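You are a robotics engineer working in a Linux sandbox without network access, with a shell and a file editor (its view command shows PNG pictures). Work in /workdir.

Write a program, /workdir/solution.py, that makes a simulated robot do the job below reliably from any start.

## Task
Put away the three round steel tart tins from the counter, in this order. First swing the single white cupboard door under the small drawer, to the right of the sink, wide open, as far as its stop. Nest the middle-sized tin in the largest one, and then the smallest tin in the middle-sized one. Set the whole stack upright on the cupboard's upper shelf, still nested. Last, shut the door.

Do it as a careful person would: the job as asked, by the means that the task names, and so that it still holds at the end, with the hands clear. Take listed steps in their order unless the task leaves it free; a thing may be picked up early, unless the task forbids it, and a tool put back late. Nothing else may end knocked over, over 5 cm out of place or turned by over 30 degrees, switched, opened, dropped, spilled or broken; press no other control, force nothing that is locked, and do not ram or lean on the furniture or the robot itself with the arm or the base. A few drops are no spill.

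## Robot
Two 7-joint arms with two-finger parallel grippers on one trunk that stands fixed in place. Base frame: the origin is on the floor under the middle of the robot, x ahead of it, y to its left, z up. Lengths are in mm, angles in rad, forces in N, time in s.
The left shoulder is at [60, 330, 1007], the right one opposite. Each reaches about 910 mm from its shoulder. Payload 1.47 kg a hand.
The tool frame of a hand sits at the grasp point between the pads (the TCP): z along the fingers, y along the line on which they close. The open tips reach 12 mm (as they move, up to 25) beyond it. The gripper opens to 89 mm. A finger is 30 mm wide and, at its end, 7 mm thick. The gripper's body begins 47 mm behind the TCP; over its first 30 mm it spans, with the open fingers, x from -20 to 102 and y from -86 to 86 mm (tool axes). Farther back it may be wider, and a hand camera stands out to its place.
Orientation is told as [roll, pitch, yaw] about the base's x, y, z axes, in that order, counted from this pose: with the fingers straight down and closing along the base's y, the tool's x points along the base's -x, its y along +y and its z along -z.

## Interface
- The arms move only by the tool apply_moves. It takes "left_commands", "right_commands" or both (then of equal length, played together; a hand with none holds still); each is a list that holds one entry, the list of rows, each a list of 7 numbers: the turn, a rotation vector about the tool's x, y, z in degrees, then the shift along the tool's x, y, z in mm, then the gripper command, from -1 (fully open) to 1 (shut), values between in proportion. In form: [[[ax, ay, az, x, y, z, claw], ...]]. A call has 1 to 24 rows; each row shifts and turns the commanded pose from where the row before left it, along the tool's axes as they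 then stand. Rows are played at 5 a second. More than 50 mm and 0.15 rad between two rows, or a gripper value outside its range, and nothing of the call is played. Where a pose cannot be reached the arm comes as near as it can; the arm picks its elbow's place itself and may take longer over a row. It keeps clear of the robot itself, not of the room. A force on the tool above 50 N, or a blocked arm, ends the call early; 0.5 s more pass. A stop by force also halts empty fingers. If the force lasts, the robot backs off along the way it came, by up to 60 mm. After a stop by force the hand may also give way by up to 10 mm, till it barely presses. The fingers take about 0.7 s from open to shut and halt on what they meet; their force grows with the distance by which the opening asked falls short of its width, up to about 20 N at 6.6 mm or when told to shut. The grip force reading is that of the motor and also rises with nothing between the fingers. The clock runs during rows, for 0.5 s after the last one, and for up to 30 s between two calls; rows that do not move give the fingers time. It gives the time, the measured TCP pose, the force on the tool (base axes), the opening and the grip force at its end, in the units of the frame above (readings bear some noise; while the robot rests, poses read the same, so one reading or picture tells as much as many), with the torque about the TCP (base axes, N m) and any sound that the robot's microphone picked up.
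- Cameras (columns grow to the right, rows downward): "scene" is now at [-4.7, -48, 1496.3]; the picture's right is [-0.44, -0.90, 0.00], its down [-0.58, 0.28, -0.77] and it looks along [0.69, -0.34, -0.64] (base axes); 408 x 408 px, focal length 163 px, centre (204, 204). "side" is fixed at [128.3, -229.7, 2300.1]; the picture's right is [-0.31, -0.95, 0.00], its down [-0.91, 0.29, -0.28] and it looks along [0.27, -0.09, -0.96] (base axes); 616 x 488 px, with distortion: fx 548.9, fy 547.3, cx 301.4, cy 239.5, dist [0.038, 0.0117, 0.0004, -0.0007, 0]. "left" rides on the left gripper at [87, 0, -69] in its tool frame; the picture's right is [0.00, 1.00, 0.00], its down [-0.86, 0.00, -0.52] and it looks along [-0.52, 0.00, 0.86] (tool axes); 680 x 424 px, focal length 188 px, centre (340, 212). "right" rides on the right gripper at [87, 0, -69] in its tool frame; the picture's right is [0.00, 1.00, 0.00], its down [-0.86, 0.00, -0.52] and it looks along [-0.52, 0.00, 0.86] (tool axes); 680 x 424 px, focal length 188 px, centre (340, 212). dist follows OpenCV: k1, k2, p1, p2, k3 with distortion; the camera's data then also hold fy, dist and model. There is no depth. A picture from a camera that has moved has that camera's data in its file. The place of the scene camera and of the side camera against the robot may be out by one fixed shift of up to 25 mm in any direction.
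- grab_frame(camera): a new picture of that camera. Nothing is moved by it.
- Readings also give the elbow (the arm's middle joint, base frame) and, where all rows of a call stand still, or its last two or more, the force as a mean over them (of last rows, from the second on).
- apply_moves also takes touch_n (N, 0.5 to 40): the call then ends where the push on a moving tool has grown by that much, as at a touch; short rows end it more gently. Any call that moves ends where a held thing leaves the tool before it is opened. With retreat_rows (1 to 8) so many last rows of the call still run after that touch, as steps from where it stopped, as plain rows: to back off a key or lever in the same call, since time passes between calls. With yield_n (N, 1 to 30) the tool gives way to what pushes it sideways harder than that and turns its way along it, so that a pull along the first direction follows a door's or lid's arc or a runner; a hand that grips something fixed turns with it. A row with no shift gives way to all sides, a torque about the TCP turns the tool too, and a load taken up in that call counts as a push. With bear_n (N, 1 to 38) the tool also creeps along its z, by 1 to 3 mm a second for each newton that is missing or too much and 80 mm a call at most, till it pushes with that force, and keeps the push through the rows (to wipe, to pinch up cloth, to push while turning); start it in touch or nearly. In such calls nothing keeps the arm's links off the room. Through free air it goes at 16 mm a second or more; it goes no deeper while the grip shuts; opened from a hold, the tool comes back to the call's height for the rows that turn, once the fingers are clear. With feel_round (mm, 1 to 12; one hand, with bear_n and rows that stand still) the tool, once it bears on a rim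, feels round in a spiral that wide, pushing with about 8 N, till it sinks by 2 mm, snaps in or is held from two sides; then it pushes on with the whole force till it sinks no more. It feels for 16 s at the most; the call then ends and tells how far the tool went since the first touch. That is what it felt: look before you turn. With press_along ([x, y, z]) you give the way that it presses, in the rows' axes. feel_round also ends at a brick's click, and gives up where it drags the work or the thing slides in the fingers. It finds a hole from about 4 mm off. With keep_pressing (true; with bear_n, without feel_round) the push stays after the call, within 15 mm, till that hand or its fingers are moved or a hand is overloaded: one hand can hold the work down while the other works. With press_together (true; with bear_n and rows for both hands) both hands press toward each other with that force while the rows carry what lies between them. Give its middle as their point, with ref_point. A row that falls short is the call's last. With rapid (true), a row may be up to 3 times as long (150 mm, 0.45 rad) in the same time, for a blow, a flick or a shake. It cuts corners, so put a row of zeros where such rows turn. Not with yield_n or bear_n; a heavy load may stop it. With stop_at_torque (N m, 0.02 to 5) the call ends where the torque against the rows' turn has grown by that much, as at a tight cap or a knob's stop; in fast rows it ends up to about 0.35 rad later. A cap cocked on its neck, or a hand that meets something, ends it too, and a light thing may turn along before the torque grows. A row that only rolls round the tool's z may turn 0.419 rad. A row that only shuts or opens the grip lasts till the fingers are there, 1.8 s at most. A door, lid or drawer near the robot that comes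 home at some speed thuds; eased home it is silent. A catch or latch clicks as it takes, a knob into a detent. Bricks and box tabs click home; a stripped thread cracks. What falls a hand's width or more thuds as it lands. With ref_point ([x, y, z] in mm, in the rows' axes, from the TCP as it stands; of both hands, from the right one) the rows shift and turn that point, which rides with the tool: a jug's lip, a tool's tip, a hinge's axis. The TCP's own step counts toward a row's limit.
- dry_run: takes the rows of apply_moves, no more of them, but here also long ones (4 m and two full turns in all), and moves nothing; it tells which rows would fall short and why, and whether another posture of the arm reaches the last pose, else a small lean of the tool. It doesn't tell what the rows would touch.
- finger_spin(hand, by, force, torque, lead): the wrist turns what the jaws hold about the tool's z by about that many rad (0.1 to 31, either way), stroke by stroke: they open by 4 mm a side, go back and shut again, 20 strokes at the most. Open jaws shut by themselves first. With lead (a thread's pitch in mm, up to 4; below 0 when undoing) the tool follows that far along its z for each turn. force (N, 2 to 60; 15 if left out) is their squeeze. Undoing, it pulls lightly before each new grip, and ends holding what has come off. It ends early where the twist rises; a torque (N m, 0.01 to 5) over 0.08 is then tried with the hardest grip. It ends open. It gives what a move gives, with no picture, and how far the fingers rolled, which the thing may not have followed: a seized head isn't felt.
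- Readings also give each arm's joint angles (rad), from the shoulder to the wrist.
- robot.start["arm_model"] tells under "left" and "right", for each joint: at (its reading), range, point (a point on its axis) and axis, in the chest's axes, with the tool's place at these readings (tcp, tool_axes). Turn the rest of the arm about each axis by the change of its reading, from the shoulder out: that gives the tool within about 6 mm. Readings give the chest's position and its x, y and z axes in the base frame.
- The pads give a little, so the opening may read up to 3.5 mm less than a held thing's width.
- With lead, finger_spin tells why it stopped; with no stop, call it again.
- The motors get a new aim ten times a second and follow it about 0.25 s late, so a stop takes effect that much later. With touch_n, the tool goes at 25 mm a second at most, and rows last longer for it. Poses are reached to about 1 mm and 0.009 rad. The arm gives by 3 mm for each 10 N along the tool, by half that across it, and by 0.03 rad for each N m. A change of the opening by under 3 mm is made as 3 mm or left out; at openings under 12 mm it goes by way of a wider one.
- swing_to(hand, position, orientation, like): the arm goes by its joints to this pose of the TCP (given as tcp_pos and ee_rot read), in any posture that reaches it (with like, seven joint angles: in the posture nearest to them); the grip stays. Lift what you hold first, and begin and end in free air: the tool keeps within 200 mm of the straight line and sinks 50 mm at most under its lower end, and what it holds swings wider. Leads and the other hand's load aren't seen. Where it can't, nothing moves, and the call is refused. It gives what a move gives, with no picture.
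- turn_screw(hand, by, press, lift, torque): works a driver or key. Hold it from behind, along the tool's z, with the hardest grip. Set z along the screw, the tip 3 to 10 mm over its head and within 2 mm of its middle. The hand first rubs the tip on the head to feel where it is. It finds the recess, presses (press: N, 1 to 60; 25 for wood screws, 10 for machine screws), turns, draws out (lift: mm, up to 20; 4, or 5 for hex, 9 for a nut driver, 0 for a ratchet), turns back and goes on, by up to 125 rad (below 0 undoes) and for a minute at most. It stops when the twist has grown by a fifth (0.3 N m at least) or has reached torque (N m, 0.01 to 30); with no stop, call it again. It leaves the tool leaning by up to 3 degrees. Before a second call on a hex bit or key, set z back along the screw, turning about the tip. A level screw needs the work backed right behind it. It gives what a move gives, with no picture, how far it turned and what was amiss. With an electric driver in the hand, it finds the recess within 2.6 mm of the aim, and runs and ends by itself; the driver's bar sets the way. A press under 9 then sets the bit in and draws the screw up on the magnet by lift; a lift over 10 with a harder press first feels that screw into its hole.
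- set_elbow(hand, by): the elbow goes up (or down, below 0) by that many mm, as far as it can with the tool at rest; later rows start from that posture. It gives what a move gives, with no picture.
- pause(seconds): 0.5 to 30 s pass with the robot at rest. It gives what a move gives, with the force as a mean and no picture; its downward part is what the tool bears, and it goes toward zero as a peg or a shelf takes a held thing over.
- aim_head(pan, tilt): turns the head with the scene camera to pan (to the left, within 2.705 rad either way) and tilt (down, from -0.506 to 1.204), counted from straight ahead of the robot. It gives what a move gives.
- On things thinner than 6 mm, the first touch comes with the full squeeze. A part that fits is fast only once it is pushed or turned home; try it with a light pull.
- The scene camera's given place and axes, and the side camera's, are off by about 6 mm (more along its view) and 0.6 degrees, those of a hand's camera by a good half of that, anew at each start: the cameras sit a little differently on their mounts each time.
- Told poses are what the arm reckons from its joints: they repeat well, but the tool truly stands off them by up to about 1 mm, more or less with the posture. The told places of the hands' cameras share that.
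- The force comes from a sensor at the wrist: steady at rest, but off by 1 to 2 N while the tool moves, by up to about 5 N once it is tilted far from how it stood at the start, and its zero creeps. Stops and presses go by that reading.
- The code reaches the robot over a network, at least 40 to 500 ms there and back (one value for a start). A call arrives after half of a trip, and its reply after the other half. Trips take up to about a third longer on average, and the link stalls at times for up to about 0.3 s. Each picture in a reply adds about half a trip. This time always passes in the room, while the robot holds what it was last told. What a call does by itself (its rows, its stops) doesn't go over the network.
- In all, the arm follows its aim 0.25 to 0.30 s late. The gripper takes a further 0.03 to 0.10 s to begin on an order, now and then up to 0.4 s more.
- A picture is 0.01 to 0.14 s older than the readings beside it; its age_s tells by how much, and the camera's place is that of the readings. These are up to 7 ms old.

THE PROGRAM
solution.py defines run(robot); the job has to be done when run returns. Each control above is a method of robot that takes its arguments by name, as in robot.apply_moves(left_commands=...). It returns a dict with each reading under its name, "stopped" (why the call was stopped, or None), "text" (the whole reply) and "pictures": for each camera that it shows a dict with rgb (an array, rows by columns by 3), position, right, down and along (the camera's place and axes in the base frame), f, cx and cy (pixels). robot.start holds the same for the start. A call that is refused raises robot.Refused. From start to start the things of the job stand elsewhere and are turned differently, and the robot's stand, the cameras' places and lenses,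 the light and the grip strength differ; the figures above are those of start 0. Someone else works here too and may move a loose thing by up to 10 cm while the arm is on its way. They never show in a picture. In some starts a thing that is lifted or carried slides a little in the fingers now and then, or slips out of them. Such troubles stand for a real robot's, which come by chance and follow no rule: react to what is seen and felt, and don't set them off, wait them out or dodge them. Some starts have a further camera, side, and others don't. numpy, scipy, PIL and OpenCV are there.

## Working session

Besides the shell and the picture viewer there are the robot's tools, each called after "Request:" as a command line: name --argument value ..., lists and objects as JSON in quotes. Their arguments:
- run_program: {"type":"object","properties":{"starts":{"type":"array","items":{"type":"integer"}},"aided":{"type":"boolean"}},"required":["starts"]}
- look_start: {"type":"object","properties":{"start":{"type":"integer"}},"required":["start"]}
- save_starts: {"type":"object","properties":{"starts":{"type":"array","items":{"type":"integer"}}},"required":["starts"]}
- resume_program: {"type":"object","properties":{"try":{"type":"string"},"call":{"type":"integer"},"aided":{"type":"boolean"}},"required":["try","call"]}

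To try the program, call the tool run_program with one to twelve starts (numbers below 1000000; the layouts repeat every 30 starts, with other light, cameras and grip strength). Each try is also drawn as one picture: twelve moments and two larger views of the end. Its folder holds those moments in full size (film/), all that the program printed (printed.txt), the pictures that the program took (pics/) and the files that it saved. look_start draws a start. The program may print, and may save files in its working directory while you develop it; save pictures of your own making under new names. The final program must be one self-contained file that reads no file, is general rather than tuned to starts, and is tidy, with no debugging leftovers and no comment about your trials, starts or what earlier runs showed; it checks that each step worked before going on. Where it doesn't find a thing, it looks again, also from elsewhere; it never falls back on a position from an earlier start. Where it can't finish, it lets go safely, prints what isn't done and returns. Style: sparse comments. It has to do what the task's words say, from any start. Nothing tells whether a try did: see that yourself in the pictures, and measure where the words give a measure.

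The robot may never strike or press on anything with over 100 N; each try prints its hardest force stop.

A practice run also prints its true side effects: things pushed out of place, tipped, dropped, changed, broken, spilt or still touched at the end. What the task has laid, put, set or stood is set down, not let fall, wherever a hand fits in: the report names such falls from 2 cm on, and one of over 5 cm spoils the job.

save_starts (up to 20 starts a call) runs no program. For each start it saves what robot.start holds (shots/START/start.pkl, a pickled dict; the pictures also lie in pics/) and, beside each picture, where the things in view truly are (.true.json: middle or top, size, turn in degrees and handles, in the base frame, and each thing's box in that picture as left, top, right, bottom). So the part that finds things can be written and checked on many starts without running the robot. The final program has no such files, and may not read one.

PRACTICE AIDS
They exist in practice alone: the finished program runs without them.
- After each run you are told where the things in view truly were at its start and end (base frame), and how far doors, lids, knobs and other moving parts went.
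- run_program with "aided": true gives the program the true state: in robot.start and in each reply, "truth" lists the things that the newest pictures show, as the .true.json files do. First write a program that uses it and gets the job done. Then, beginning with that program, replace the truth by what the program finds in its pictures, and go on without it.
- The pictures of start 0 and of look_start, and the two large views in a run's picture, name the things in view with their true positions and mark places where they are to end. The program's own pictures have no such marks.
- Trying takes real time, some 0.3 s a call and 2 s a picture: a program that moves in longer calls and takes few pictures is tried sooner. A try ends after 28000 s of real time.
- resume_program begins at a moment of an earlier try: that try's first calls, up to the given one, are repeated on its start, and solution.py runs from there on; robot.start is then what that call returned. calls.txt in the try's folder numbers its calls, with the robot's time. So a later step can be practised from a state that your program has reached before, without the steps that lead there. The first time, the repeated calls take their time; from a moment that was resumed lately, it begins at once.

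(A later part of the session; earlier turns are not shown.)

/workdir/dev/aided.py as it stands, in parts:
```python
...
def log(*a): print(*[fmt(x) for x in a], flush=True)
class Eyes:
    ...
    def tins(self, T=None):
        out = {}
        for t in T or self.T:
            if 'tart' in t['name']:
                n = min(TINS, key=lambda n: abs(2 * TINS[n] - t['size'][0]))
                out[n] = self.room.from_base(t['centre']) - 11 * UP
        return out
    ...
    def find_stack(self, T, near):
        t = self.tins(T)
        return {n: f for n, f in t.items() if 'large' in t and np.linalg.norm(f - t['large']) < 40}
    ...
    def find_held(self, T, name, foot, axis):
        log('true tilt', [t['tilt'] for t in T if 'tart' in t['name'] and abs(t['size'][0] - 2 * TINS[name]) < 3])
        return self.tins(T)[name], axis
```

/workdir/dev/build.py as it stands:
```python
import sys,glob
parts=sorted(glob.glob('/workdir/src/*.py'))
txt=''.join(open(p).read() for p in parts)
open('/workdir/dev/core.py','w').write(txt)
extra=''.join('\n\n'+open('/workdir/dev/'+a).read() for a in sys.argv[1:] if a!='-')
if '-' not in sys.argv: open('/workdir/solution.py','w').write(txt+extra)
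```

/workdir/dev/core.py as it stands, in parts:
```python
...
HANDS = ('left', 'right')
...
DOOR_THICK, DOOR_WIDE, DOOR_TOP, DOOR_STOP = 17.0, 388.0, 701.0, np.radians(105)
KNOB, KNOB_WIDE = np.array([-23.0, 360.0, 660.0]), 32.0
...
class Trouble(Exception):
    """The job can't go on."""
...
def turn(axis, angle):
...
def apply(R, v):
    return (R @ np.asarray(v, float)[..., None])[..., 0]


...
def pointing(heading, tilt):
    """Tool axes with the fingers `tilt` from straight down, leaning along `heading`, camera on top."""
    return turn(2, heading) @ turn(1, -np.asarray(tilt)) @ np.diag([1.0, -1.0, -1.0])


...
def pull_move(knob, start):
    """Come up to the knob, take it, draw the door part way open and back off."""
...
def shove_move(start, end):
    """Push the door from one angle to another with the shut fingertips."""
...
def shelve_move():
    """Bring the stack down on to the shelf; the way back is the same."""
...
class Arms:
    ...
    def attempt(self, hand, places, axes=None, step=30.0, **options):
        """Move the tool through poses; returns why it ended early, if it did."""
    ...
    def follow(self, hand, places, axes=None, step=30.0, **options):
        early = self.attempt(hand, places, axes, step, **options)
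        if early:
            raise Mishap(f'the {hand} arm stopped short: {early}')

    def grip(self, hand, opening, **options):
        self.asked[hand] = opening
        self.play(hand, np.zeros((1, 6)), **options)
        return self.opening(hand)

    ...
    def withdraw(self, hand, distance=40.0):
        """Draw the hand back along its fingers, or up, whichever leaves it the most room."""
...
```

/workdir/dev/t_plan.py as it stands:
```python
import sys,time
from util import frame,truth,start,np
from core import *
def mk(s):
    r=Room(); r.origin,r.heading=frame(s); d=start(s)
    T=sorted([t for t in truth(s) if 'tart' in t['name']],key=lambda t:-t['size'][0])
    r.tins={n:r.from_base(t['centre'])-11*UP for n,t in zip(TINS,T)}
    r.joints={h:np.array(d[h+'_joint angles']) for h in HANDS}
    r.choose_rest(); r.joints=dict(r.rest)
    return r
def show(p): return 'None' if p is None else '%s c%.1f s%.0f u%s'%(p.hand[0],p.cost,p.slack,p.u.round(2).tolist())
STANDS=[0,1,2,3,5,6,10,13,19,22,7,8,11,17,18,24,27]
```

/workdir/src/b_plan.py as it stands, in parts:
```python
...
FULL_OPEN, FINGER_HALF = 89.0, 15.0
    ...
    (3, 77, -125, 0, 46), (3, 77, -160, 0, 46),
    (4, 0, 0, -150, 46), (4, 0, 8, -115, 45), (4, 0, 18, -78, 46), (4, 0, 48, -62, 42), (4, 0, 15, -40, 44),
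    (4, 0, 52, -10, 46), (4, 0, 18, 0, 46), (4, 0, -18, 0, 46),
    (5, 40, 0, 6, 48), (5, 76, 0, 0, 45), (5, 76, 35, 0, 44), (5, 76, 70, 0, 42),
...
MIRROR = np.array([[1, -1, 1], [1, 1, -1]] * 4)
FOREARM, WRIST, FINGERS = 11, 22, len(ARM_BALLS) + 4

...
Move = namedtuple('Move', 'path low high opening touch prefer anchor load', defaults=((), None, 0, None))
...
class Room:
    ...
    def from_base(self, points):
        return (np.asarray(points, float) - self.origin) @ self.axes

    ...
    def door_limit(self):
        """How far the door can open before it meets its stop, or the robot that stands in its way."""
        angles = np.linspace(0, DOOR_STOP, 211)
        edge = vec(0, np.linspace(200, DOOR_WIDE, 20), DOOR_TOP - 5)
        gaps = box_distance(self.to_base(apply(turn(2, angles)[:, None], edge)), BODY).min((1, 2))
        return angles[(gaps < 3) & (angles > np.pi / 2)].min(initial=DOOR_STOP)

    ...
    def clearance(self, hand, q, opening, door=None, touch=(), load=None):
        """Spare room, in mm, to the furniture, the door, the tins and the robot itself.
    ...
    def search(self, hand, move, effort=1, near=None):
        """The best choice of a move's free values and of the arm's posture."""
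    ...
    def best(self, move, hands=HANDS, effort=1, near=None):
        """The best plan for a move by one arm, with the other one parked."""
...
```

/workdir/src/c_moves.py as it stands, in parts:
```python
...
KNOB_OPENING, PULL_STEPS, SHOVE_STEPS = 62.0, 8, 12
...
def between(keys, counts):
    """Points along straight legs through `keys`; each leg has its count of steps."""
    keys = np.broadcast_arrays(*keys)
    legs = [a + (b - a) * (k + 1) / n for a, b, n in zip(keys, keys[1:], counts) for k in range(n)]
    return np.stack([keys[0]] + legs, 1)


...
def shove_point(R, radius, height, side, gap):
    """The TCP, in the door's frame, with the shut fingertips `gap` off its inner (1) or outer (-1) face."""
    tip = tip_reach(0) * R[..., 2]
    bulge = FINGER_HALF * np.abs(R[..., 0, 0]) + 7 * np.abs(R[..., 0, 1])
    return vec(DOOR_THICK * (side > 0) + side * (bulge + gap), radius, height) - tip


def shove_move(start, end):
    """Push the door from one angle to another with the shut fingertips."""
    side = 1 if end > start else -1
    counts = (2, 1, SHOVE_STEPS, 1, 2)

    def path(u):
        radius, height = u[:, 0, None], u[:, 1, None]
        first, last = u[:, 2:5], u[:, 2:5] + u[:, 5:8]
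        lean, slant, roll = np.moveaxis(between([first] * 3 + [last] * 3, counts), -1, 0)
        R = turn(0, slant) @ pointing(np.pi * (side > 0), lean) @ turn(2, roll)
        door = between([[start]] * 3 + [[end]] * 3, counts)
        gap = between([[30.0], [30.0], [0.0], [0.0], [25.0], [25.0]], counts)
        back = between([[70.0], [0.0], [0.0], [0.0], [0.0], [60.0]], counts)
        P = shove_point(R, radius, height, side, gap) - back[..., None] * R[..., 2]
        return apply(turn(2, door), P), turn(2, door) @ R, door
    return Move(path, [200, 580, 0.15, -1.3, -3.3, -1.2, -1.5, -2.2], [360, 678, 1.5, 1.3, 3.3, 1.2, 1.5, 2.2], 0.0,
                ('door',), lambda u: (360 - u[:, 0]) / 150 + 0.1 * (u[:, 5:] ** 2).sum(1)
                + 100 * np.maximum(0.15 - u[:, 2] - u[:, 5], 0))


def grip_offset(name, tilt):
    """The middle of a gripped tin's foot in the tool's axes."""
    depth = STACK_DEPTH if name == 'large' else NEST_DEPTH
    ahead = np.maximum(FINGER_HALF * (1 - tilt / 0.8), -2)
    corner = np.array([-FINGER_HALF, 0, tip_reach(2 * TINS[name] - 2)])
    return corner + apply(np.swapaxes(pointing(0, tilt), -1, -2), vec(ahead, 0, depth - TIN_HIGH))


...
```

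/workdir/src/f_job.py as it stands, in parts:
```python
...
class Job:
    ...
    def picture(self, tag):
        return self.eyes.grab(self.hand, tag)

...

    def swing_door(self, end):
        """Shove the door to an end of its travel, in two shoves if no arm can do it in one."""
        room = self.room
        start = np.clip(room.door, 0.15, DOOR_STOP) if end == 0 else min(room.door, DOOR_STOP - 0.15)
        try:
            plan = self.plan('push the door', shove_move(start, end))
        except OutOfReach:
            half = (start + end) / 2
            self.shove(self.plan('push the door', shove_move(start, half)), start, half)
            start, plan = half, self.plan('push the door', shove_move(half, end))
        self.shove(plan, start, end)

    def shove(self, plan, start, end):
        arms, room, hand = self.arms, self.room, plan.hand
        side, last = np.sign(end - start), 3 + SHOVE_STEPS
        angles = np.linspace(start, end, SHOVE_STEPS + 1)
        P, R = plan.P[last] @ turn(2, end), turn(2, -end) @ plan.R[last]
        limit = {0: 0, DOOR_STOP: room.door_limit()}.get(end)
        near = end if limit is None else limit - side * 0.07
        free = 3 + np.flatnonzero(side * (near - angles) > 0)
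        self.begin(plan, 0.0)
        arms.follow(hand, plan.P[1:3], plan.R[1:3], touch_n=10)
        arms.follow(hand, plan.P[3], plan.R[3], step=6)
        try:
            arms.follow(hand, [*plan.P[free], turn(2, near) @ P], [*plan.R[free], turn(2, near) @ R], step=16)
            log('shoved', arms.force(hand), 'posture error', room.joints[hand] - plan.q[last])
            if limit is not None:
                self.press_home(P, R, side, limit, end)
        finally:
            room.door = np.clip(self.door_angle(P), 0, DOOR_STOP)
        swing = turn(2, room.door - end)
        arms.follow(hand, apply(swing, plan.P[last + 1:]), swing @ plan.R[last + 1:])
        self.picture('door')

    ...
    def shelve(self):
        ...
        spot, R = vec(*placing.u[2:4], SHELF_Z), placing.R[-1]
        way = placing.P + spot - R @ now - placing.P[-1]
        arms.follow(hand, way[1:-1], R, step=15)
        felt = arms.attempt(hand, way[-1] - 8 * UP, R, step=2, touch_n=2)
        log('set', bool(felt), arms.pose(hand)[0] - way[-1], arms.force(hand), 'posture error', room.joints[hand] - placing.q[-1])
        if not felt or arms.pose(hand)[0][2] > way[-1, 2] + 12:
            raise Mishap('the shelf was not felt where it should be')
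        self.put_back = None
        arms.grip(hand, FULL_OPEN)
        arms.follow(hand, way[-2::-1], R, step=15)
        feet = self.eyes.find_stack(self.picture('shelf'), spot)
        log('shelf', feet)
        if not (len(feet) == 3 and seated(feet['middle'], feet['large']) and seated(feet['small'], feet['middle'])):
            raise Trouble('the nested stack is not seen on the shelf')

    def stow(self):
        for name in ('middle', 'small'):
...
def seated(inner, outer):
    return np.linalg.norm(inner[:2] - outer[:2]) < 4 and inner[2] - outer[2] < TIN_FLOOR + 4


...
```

View /workdir/view/m.png

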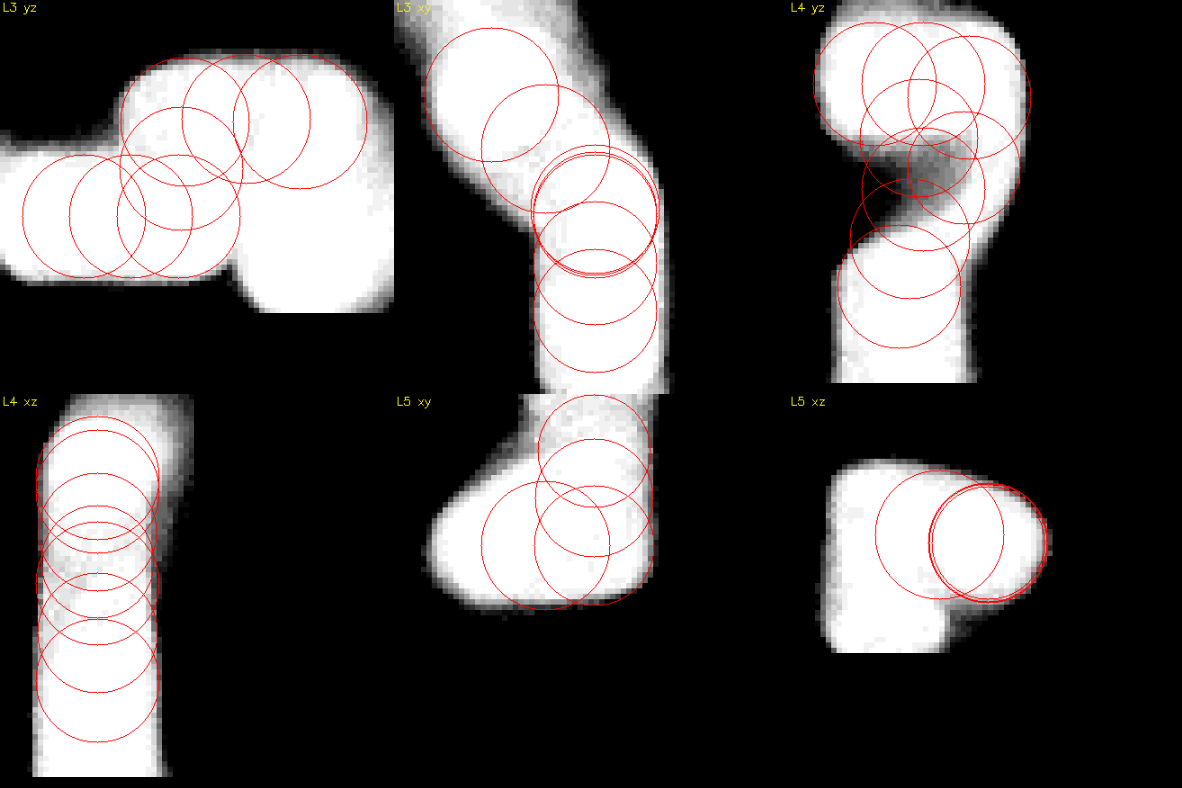

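```bash
cd /workdir && export OMP_NUM_THREADS=1 && python3 - <<'E'
p='/workdir/src/b_plan.py'; s=open(p).read()
s=s.replace("(4, 0, 18, -78, 46)","(4, 0, 30, -92, 43)").replace("(4, 0, 52, -10, 46)","(4, 0, 54, -3, 47)")
open(p,'w').write(s)
E
./py dev/build.py aided.py; cat > dev/t5.py <<'E'
from t_plan import *
for s in map(int,sys.argv[1:]):
    r=mk(s); t=time.time()
    print(s,'K robot',r.from_base([0,0,0])[:2].round(),np.degrees(r.heading),'limit',np.degrees(r.door_limit()).round(1))
    p=r.best(pull_move(KNOB,0)); print('   pull',show(p))
    a=p.u[2] if p else .8; r.door=a
    print('   open',show(r.best(shove_move(a,DOOR_STOP))))
    r.door=r.door_limit()
    print('   shelf',show(r.best(shelve_move(),effort=3)))
    print('   shut',show(r.best(shove_move(r.door,0))),round(time.time()-t),flush=True)
E
(./py dev/t5.py 0 1 2 3 5 6 10 13 19 > /tmp/a.txt & ./py dev/t5.py 22 7 8 11 17 18 24 27 > /tmp/b.txt; wait); cat /tmp/a.txt /tmp/b.txt
```

```text
0 K robot [-550.  608.] 0.0 limit 105.0
   pull r c3.1 s4 u[0.87, 0.87, 0.74]
   open r c1.0 s17 u[343.24, 603.19, 0.88, -1.3, 2.8, 1.15, 0.21, -0.54]
   shelf r c0.3 s26 u[0.76, 0.04, 115.58, 126.54, 51.35, 16.38, 21.36]
   shut r c1.8 s14 u[278.53, 650.12, 0.81, -0.14, 0.5, 0.17, 0.81, 0.46] 11
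1 K robot [-500.  658.] 0.0 limit 105.0
   pull r c5.0 s3 u[0.87, 1.29, 0.74]
   open r c2.0 s11 u[271.24, 591.53, 0.58, -0.58, -3.28, 0.04, 1.37, -0.04]
   shelf r c0.3 s26 u[0.76, 0.07, 116.41, 152.22, 60.13, -2.72, 34.69]
   shut r c1.7 s11 u[297.82, 589.48, 0.56, 0.32, -3.03, 0.08, 1.39, 0.16] 10
2 K robot [-600. -192.] 0.0 limit 105.0
   pull l c3.1 s4 u[0.87, 0.91, 0.95]
   open l c0.9 s18 u[354.65, 599.4, 1.0, -1.2, 0.38, 1.2, -0.9, -0.17]
   shelf l c0.3 s26 u[0.76, -0.03, 115.46, 221.87, 71.65, -31.81, 35.02]
   shut l c1.3 s19 u[283.45, 580.0, 1.0, -0.09, -3.3, 0.27, 1.22, -0.41] 12
3 K robot [-650.  108.] 0.0 limit 105.0
   pull l c2.8 s5 u[0.87, 0.77, 0.81]
   open l c0.7 s18 u[359.43, 588.76, 0.93, -1.3, 0.15, 1.2, -0.25, -0.16]
   shelf l c1.4 s19 u[1.0, 0.14, 94.27, 286.54, 49.01, 18.18, 24.89]
   shut r c1.2 s18 u[294.88, 649.88, 1.47, -0.21, 2.1, 0.58, -0.88, 0.67] 10
5 K robot [-600.  558.] 0.0 limit 105.0
   pull r c2.8 s5 u[0.88, 0.77, 0.86]
   open r c0.9 s18 u[337.5, 615.7, 1.17, -1.3, 3.05, 0.87, 0.19, -0.22]
   shelf r c0.3 s26 u[0.76, 0.11, 115.56, 169.26, 39.27, -25.64, 28.58]
   shut r c1.4 s14 u[308.5, 629.35, 0.72, 0.48, -3.28, 0.1, 1.12, 0.74] 10
6 K robot [-600.  258.] 0.0 limit 105.0
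   pull l c2.9 s5 u[0.88, 0.76, 0.75]
   open l c0.8 s18 u[352.45, 580.0, 0.96, -1.27, 0.21, 1.2, -0.11, 0.12]
   shelf r c0.6 s26 u[0.73, 0.13, 106.76, 127.79, 32.44, 22.22, 34.63]
   shut r c0.8 s17 u[343.88, 585.14, 0.82, 1.3, 3.16, 0.06, -0.08, 0.2] 11
10 K robot [-600.  158.] 0.0 limit 105.0
   pull l c2.8 s5 u[0.88, 0.76, 0.96]
   open l c1.1 s18 u[323.41, 626.37, 1.01, -1.28, 0.4, 1.12, -1.3, -0.45]
   shelf l c0.7 s24 u[0.74, -0.17, 107.84, 263.05, 31.88, -5.82, 29.13]
   shut r c1.5 s19 u[258.6, 599.5, 1.4, 1.0, 0.85, -0.37, 0.92, -1.04] 10
13 K robot [-600.   58.] 0.0 limit 105.0
   pull l c2.7 s5 u[0.89, 0.76, 0.95]
   open l c0.9 s18 u[344.74, 588.33, 1.02, -1.0, 0.05, 1.06, -0.73, 0.14]
   shelf l c0.4 s26 u[0.76, -0.16, 115.11, 259.68, 60.03, -15.09, 35.82]
   shut r c1.3 s18 u[265.0, 643.79, 1.49, -0.77, 2.61, 0.63, -0.82, 0.53] 9
19 K robot [-650.  208.] 0.0 limit 105.0
   pull r c2.8 s5 u[0.87, 0.78, 1.0]
   open l c0.6 s18 u[360.0, 611.71, 1.5, -0.36, 3.21, 0.4, -0.48, 0.02]
   shelf r c2.6 s15 u[0.96, -0.15, 77.93, 112.98, 30.0, 39.39, 36.36]
   shut r c1.1 s18 u[290.72, 650.54, 1.47, -0.6, 1.96, 0.55, -0.58, 0.53] 9
22 K robot [-600.  358.] 0.0 limit 105.0
   pull r c3.3 s4 u[0.94, 1.56, 1.0]
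   open r c1.0 s19 u[332.02, 606.97, 0.97, -0.56, 3.12, 0.06, 1.16, 0.11]
   shelf r c0.4 s26 u[0.76, 0.11, 116.49, 128.42, 33.36, 34.18, 26.61]
   shut r c1.0 s14 u[343.54, 592.75, 0.69, 1.16, 3.11, 0.02, -0.02, 0.14] 11
7 K robot [-500.  558.] 45.0 limit 105.0
   pull r c2.8 s5 u[0.87, 0.77, 1.0]
   open r c0.8 s19 u[341.71, 612.42, 1.01, -0.49, 2.95, 0.35, 0.77, 0.0]
   shelf l c1.0 s17 u[1.05, -0.04, 114.44, 265.49, 66.76, -23.91, 7.86]
   shut r c2.4 s10 u[255.07, 657.56, 0.56, -0.59, -0.25, 1.2, 0.61, -1.04] 11
8 K robot [-550.  608.] 45.0 limit 105.0
   pull r c2.8 s5 u[0.88, 0.76, 0.87]
   open r c0.9 s18 u[358.47, 596.65, 0.97, -0.53, 2.83, 0.85, 1.03, -0.06]
   shelf l c1.2 s16 u[1.06, -0.12, 114.68, 271.73, 72.05, -16.74, 15.86]
   shut r c3.2 s2 u[288.66, 660.8, 0.39, -0.59, -0.61, 1.2, -0.49, 0.33] 10
11 K robot [-600.  457.] 45.0 limit 105.0
   pull r c2.9 s5 u[0.88, 0.73, 0.88]
   open r c1.0 s14 u[360.0, 630.97, 0.67, -0.36, -3.25, 0.28, 0.06, -0.08]
   shelf l c0.5 s26 u[0.76, -0.21, 114.94, 245.34, 30.0, -2.91, 31.92]
   shut r c2.3 s8 u[280.64, 631.68, 0.52, -0.19, -2.92, 0.4, 0.54, -1.43] 12
17 K robot [-600. -192.] -45.0 limit 105.0
   pull r c2.9 s6 u[0.88, 0.69, 0.98]
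   open l c1.0 s13 u[360.0, 640.8, 0.65, -0.82, -3.3, 0.49, -0.4, -0.56]
   shelf r c2.1 s15 u[0.94, -0.06, 78.34, 120.56, 66.43, -10.34, 28.57]
   shut r c2.1 s10 u[249.74, 656.35, 0.66, 1.27, 2.52, 0.09, 0.69, 1.1] 10
18 K robot [-550.  -92.] -45.0 limit 93.5
   pull l c3.1 s5 u[0.87, 0.66, 0.7]
   open l c1.8 s10 u[316.13, 620.02, 0.53, -0.54, -3.07, 1.2, -1.19, -0.31]
   shelf r c1.1 s17 u[1.06, 0.02, 114.08, 202.33, 30.0, 9.66, 0.0]
   shut r c2.0 s11 u[232.27, 649.46, 0.69, 1.3, 2.54, 0.09, 0.24, 0.93] 9
24 K robot [-500. -192.] -45.0 limit 102.0
   pull r c3.0 s5 u[0.88, 0.74, 0.72]
   open l c1.9 s9 u[289.32, 622.09, 0.51, -0.7, -3.13, 0.96, 0.28, -0.44]
   shelf r c1.5 s19 u[0.99, -0.08, 92.85, 135.46, 30.0, 12.14, 8.63]
   shut r c2.4 s9 u[214.48, 585.29, 0.63, 1.07, 2.52, -0.08, 0.7, 0.71] 11
27 K robot [-550. -242.] -90.0 limit 101.5
   pull r c3.0 s4 u[0.93, -0.77, 0.96]
   open r c0.8 s16 u[360.0, 591.28, 0.81, -0.26, 3.3, 0.42, 0.05, 0.56]
   shelf r c0.4 s25 u[0.77, 0.17, 119.36, 215.06, 80.0, -31.49, 30.35]
   shut None 17
```

```bash
cd /workdir && export OMP_NUM_THREADS=1 && python3 - <<'E'
p='/workdir/src/c_moves.py'; s=open(p).read()
a=s.index("def shove_move("); b=s.index("def grip_offset(")
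s=s[:a]+'''def shove_move(start, end, hooked=False):
    """Push the door from one angle to another with the shut fingertips, or hook them over its top edge."""
    side = 1 if end > start else -1
    counts = (2, 1, SHOVE_STEPS, 1, 2)
    off = 12.0 if hooked else 30.0

    def path(u):
        radius, height = u[:, 0, None], u[:, 1, None]
        first, last = u[:, 2:5], u[:, 2:5] + u[:, 5:8]
        lean, slant, roll = np.moveaxis(between([first] * 3 + [last] * 3, counts), -1, 0)
        R = turn(0, slant) @ pointing(np.pi * (side > 0), lean) @ turn(2, roll)
        door = between([[start]] * 3 + [[end]] * 3, counts)
        gap = between([[off], [off], [0.0], [0.0], [25.0], [25.0]], counts)
        gap = gap + (DOOR_TOP - height) * np.tan(np.maximum(-lean, 0))
        back = between([[70.0], [0.0], [0.0], [0.0], [0.0], [60.0]], counts)
        P = shove_point(R, radius, height, side, gap) - back[..., None] * R[..., 2]
        return apply(turn(2, door), P), turn(2, door) @ R, door

    def prefer(u):
        return (360 - u[:, 0]) / 150 + 0.1 * (u[:, 5:] ** 2).sum(1) + 100 * np.maximum(low[2] - u[:, 2] - u[:, 5], 0)

    low, high = [200, 580, 0.15, -1.3, -3.3, -1.2, -1.5, -2.2], [360, 678, 1.5, 1.3, 3.3, 1.2, 1.5, 2.2]
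    if hooked:
        low, high = [120, 686, -0.6, -0.7, -3.3, 0, 0, -0.6], [330, 686, 0.6, 0.7, 3.3, 0, 0, 0.6]
    return Move(path, low, high, 0.0, ('door',), prefer)


'''+s[b:]
open(p,'w').write(s)
E
./py dev/build.py aided.py; cat > dev/t6.py <<'E'
from t_plan import *
for s in map(int,sys.argv[1:]):
  for k in range(2):
    r=mk(s); t=time.time(); r.random=np.random.default_rng(k)
    r.door=r.door_limit()
    m=shove_move(r.door,r.door-0.5,True)
    for h in HANDS:
        p=r.search(h,m,effort=2); print(s,'hook',show(p), r.clearance(h,p.q,0,m.path(p.u[None])[2][0],('door',)).min(0).round())
    r.door-=0.5
    print('   shut',show(r.best(shove_move(r.door,0))),round(time.time()-t),flush=True)
E
./py dev/t6.py 27 8
```

```text
27 hook l c20.8 s-26 u[186.09, 686.0, -0.24, -0.27, -0.12, 0.0, 0.0, -0.07] [109.   0. 298. -26. 313. 188.]
27 hook r c20.7 s-8 u[120.0, 686.0, -0.49, -0.33, 1.57, 0.0, 0.0, 0.32] [ 16.  -8. 219.  -4.  85. 169.]
   shut r c3.4 s4 u[292.71, 658.37, 0.33, -0.45, -0.05, 1.2, -0.38, -2.12] 9
27 hook l c21.9 s-29 u[203.03, 686.0, -0.24, -0.21, -0.04, 0.0, 0.0, -0.1] [118.   1. 298. -29. 329. 222.]
27 hook r c15.1 s-12 u[120.0, 686.0, -0.23, -0.1, -3.15, 0.0, 0.0, 0.06] [ 25.   2. 218. -12.  28. 180.]
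   shut r c2.6 s0 u[350.81, 584.75, 0.4, -0.94, -2.39, 0.8, 0.32, -0.24] 9
8 hook l c64.3 s-71 u[267.19, 686.0, -0.54, 0.12, 3.3, 0.0, 0.0, -0.32] [ 75.  -5. 129. 209. 342. 248.]
8 hook r c1.1 s15 u[313.05, 686.0, 0.39, -0.27, 2.84, 0.0, 0.0, 0.0] [238.  15. 352. 182. 255. 240.]
   shut r c0.9 s18 u[326.99, 580.0, 0.99, -0.59, -2.9, 0.63, -0.73, 0.11] 8
8 hook l c55.4 s-80 u[165.77, 686.0, -0.6, -0.0, -1.56, 0.0, 0.0, 0.1] [  4. -10.  59. 216. 349. 208.]
8 hook r c1.2 s14 u[314.33, 686.0, 0.38, -0.19, 2.95, 0.0, 0.0, 0.0] [230.  14. 348. 195. 261. 235.]
   shut r c1.2 s18 u[287.97, 649.9, 1.13, -0.74, -0.45, 0.71, 0.4, -0.17] 7
```

```bash
cd /workdir && export OMP_NUM_THREADS=1 && python3 - <<'E'
p='/workdir/src/c_moves.py'; s=open(p).read()
s=s.replace("or hook them over its top edge.","or hook them round its free edge.")
s=s.replace("""        gap = gap + (DOOR_TOP - height) * np.tan(np.maximum(-lean, 0))
""","""        if hooked:
            gap = gap + (DOOR_WIDE - radius) * np.tan(np.maximum(-lean, 0)) / np.sin(-slant)
""")
s=s.replace("low, high = [120, 686, -0.6, -0.7, -3.3, 0, 0, -0.6], [330, 686, 0.6, 0.7, 3.3, 0, 0, 0.6]","low, high = [372, 480, -0.6, -1.6, -3.3, 0, 0, -0.6], [372, 620, 0.4, -0.9, 3.3, 0, 0, 0.6]")
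s=s.replace("    off = 12.0 if hooked else 30.0\n","").replace("[[off], [off], [0.0]","[[30.0], [30.0], [0.0]")
open(p,'w').write(s)
E
./py dev/build.py aided.py; ./py dev/t6.py 27 24 18
```

```text
27 hook l c21.1 s-28 u[372.0, 515.2, -0.3, -1.58, 0.0, 0.0, 0.0, -0.19] [234.   0. 557. -28. 258. 186.]
27 hook r c11.9 s-10 u[372.0, 487.05, -0.6, -1.0, 0.68, 0.0, 0.0, 0.05] [120. -10. 277.   8. 276. 111.]
   shut r c3.4 s4 u[292.71, 658.37, 0.33, -0.45, -0.05, 1.2, -0.38, -2.12] 7
27 hook l c21.6 s-29 u[372.0, 519.57, -0.3, -1.6, -0.25, 0.0, 0.0, 0.03] [240.   0. 558. -29. 260. 196.]
27 hook r c11.8 s-9 u[372.0, 498.52, -0.6, -1.09, 0.57, 0.0, 0.0, 0.14] [132.  -9. 290.   6. 282.  99.]
   shut r c2.6 s0 u[350.81, 584.75, 0.4, -0.94, -2.39, 0.8, 0.32, -0.24] 7
24 hook l c46.6 s-60 u[372.0, 482.42, -0.6, -1.36, -0.63, 0.0, 0.0, 0.36] [308. -11. 382. -60. 231. 169.]
24 hook r c56.7 s-89 u[372.0, 610.61, -0.01, -1.0, 0.46, 0.0, 0.0, 0.03] [180.   1. 250. -89. 222. 118.]
   shut l c2.0 s10 u[269.89, 627.02, 0.65, 0.88, 2.56, 0.42, 0.46, -0.57] 7
24 hook l c46.4 s-60 u[372.0, 480.0, -0.6, -1.33, -1.84, 0.0, 0.0, -0.01] [331. -11. 409. -60. 228. 226.]
24 hook r c58.4 s-92 u[372.0, 602.77, 0.21, -0.9, -2.32, 0.0, 0.0, 0.16] [242.   1. 306. -92. 213. 228.]
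   shut l c2.3 s12 u[253.48, 648.64, 0.61, 0.19, -0.07, 0.67, 1.2, 1.56] 7
18 hook l c46.3 s-62 u[372.0, 480.0, -0.6, -1.41, 0.02, 0.0, 0.0, 0.18] [316.  -7. 405. -62. 245. 137.]
18 hook r c55.1 s-87 u[372.0, 604.4, 0.4, -0.9, -1.89, 0.0, 0.0, -0.0] [200.   2. 355. -87. 160. 229.]
   shut l c2.2 s6 u[309.04, 636.07, 0.4, 0.26, -0.05, 0.69, 0.09, -0.92] 7
18 hook l c45.5 s-62 u[372.0, 485.33, -0.6, -1.35, 0.39, 0.0, 0.0, 0.0] [318.  -6. 423. -62. 228. 135.]
18 hook r c55.8 s-88 u[372.0, 583.46, 0.36, -0.9, -0.3, 0.0, 0.0, -0.49] [171.   2. 334. -88. 168. 146.]
   shut r c2.3 s7 u[265.57, 647.05, 0.48, 0.01, -0.3, 0.64, 0.31, -0.72] 8
```

```bash
cd /workdir && export OMP_NUM_THREADS=1 && sed -i 's/11, 22, len(ARM_BALLS) + 4/11, 22, len(ARM_BALLS) + 2/' src/b_plan.py && python3 - <<'E'
p='/workdir/src/f_job.py'; s=open(p).read()
a=s.index("    def swing_door("); b=s.index("    def shove(")
s=s[:a]+'''    def swing_door(self, end):
        """Shove the door to an end of its travel; if no arm gets behind it, first draw it along by its edge."""
        room = self.room
        start = np.clip(room.door, 0.15, DOOR_STOP) if end == 0 else min(room.door, DOOR_STOP - 0.15)
        try:
            plan = self.plan('push the door', shove_move(start, end))
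        except OutOfReach:
            part = start + np.clip((end - start) / 2, -0.65, 0.65)
            self.shove(self.plan("reach the door's edge", shove_move(start, part, hooked=True), effort=2), start, part)
            start, plan = part, self.plan('push the door', shove_move(part, end))
        self.shove(plan, start, end)

'''+s[b:]
s=s.replace('''        arms.grip(hand, FULL_OPEN)
        arms.follow(hand, way[-2::-1], R, step=15)
        feet = self.eyes.find_stack(self.picture('shelf'), spot)
        log('shelf', feet)
        if not (len(feet) == 3 and seated(feet['middle'], feet['large']) and seated(feet['small'], feet['middle'])):
            raise Trouble('the nested stack is not seen on the shelf')
''','''        arms.grip(hand, FULL_OPEN)
        if arms.attempt(hand, way[-2::-1], R, step=15):
            arms.withdraw(hand)
        feet = self.eyes.find_stack(self.picture('shelf'), spot)
        log('shelf', feet)
        if not (len(feet) == 3 and seated(feet['middle'], feet['large']) and seated(feet['small'], feet['middle'])):
            raise Trouble('the nested stack is not seen on the shelf')
''')
open(p,'w').write(s)
p='/workdir/dev/aided.py'; s=open(p).read()
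s=s.replace("if 'tart' in t['name']:","if t['name'] == 'tart mold':").replace("if 'tart' in t['name'] and","if t['name'] == 'tart mold' and")
open(p,'w').write(s)
E
sed -i "s/if 'tart' in t\['name'\]/if t['name']=='tart mold'/" dev/t_plan.py; sed -i 's/r.door-0.5/r.door-0.65/; s/r.door-=0.5/r.door-=0.65/' dev/t6.py; ./py dev/build.py aided.py; ./py dev/t6.py 27
```

```text
27 hook l c30.9 s-49 u[372.0, 538.74, -0.4, -0.94, -1.72, 0.0, 0.0, -0.54] [324.   3. 466. -49. 200. 173.]
27 hook r c10.7 s-3 u[372.0, 509.4, -0.6, -0.97, 0.44, 0.0, 0.0, 0.22] [101.  -3. 242.   0. 256. 108.]
   shut r c1.4 s22 u[258.36, 649.36, 0.57, -0.38, -0.16, 0.66, -0.14, -0.45] 10
27 hook l c32.5 s-51 u[372.0, 581.85, -0.42, -1.13, -1.66, 0.0, 0.0, -0.52] [308.   7. 456. -51. 202. 171.]
27 hook r c3.4 s1 u[372.0, 484.43, -0.6, -0.92, 0.87, 0.0, 0.0, 0.03] [100.   1. 245.   8. 264. 103.]
   shut r c0.9 s21 u[344.32, 581.46, 0.65, -1.26, -2.39, 0.83, 0.4, -0.71] 9
```

```bash
cd /workdir && export OMP_NUM_THREADS=1 && python3 - <<'E'
p='/workdir/src/c_moves.py'; s=open(p).read()
s=s.replace("low, high = [372, 480, -0.6, -1.6, -3.3, 0, 0, -0.6], [372, 620, 0.4, -0.9, 3.3, 0, 0, 0.6]","low, high = [374, 420, -0.8, -1.6, -3.3, -0.3, -0.4, -0.6], [374, 620, 0.4, -0.7, 3.3, 0.6, 0.2, 0.6]")
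open(p,'w').write(s)
E
./py dev/build.py aided.py; cat > dev/t6.py <<'E'
from t_plan import *
for s in map(int,sys.argv[1:]):
  for k in range(4):
    r=mk(s); t=time.time(); r.random=np.random.default_rng(k)
    r.door=r.door_limit()
    m=shove_move(r.door,r.door-0.65,True)
    for h in HANDS[1:]:
        p=r.search(h,m,effort=2); G=r.clearance(h,p.q,0,m.path(p.u[None])[2][0],('door',)); print(s,'hook',show(p), G.min(0).round(),G.argmin(0),p.q[2].round(2))
E
./py dev/t6.py 27
```

```text
27 hook r c3.5 s0 u[374.0, 521.55, -0.63, -1.09, -1.84, 0.45, 0.17, 0.02] [144.   0. 278.   6. 282. 231.] [15  2 15  2  2 18] [ 0.38  1.53  0.58  1.8  -0.76  1.45  0.  ]
27 hook r c1.7 s7 u[374.0, 550.04, -0.77, -1.35, 0.32, 0.58, 0.19, 0.52] [221.   7. 362.  21. 320. 106.] [15  2 15  2  2 18] [ 0.63  1.48  0.37  1.66 -0.36  1.54  2.08]
27 hook r c1.9 s7 u[374.0, 433.39, -0.72, -1.2, 0.55, 0.6, 0.2, -0.4] [189.   7. 344.  18. 346. 132.] [15  2 15  2  2  0] [ 0.65  1.79  0.38  1.35 -0.52  1.46  2.21]
27 hook r c1.9 s5 u[374.0, 471.41, -0.74, -1.15, 0.59, 0.39, 0.2, 0.12] [209.   5. 352.  21. 328. 145.] [15  2 15  2  2 18] [ 0.88  1.54  0.15  1.6  -0.14  1.29  2.01]
```

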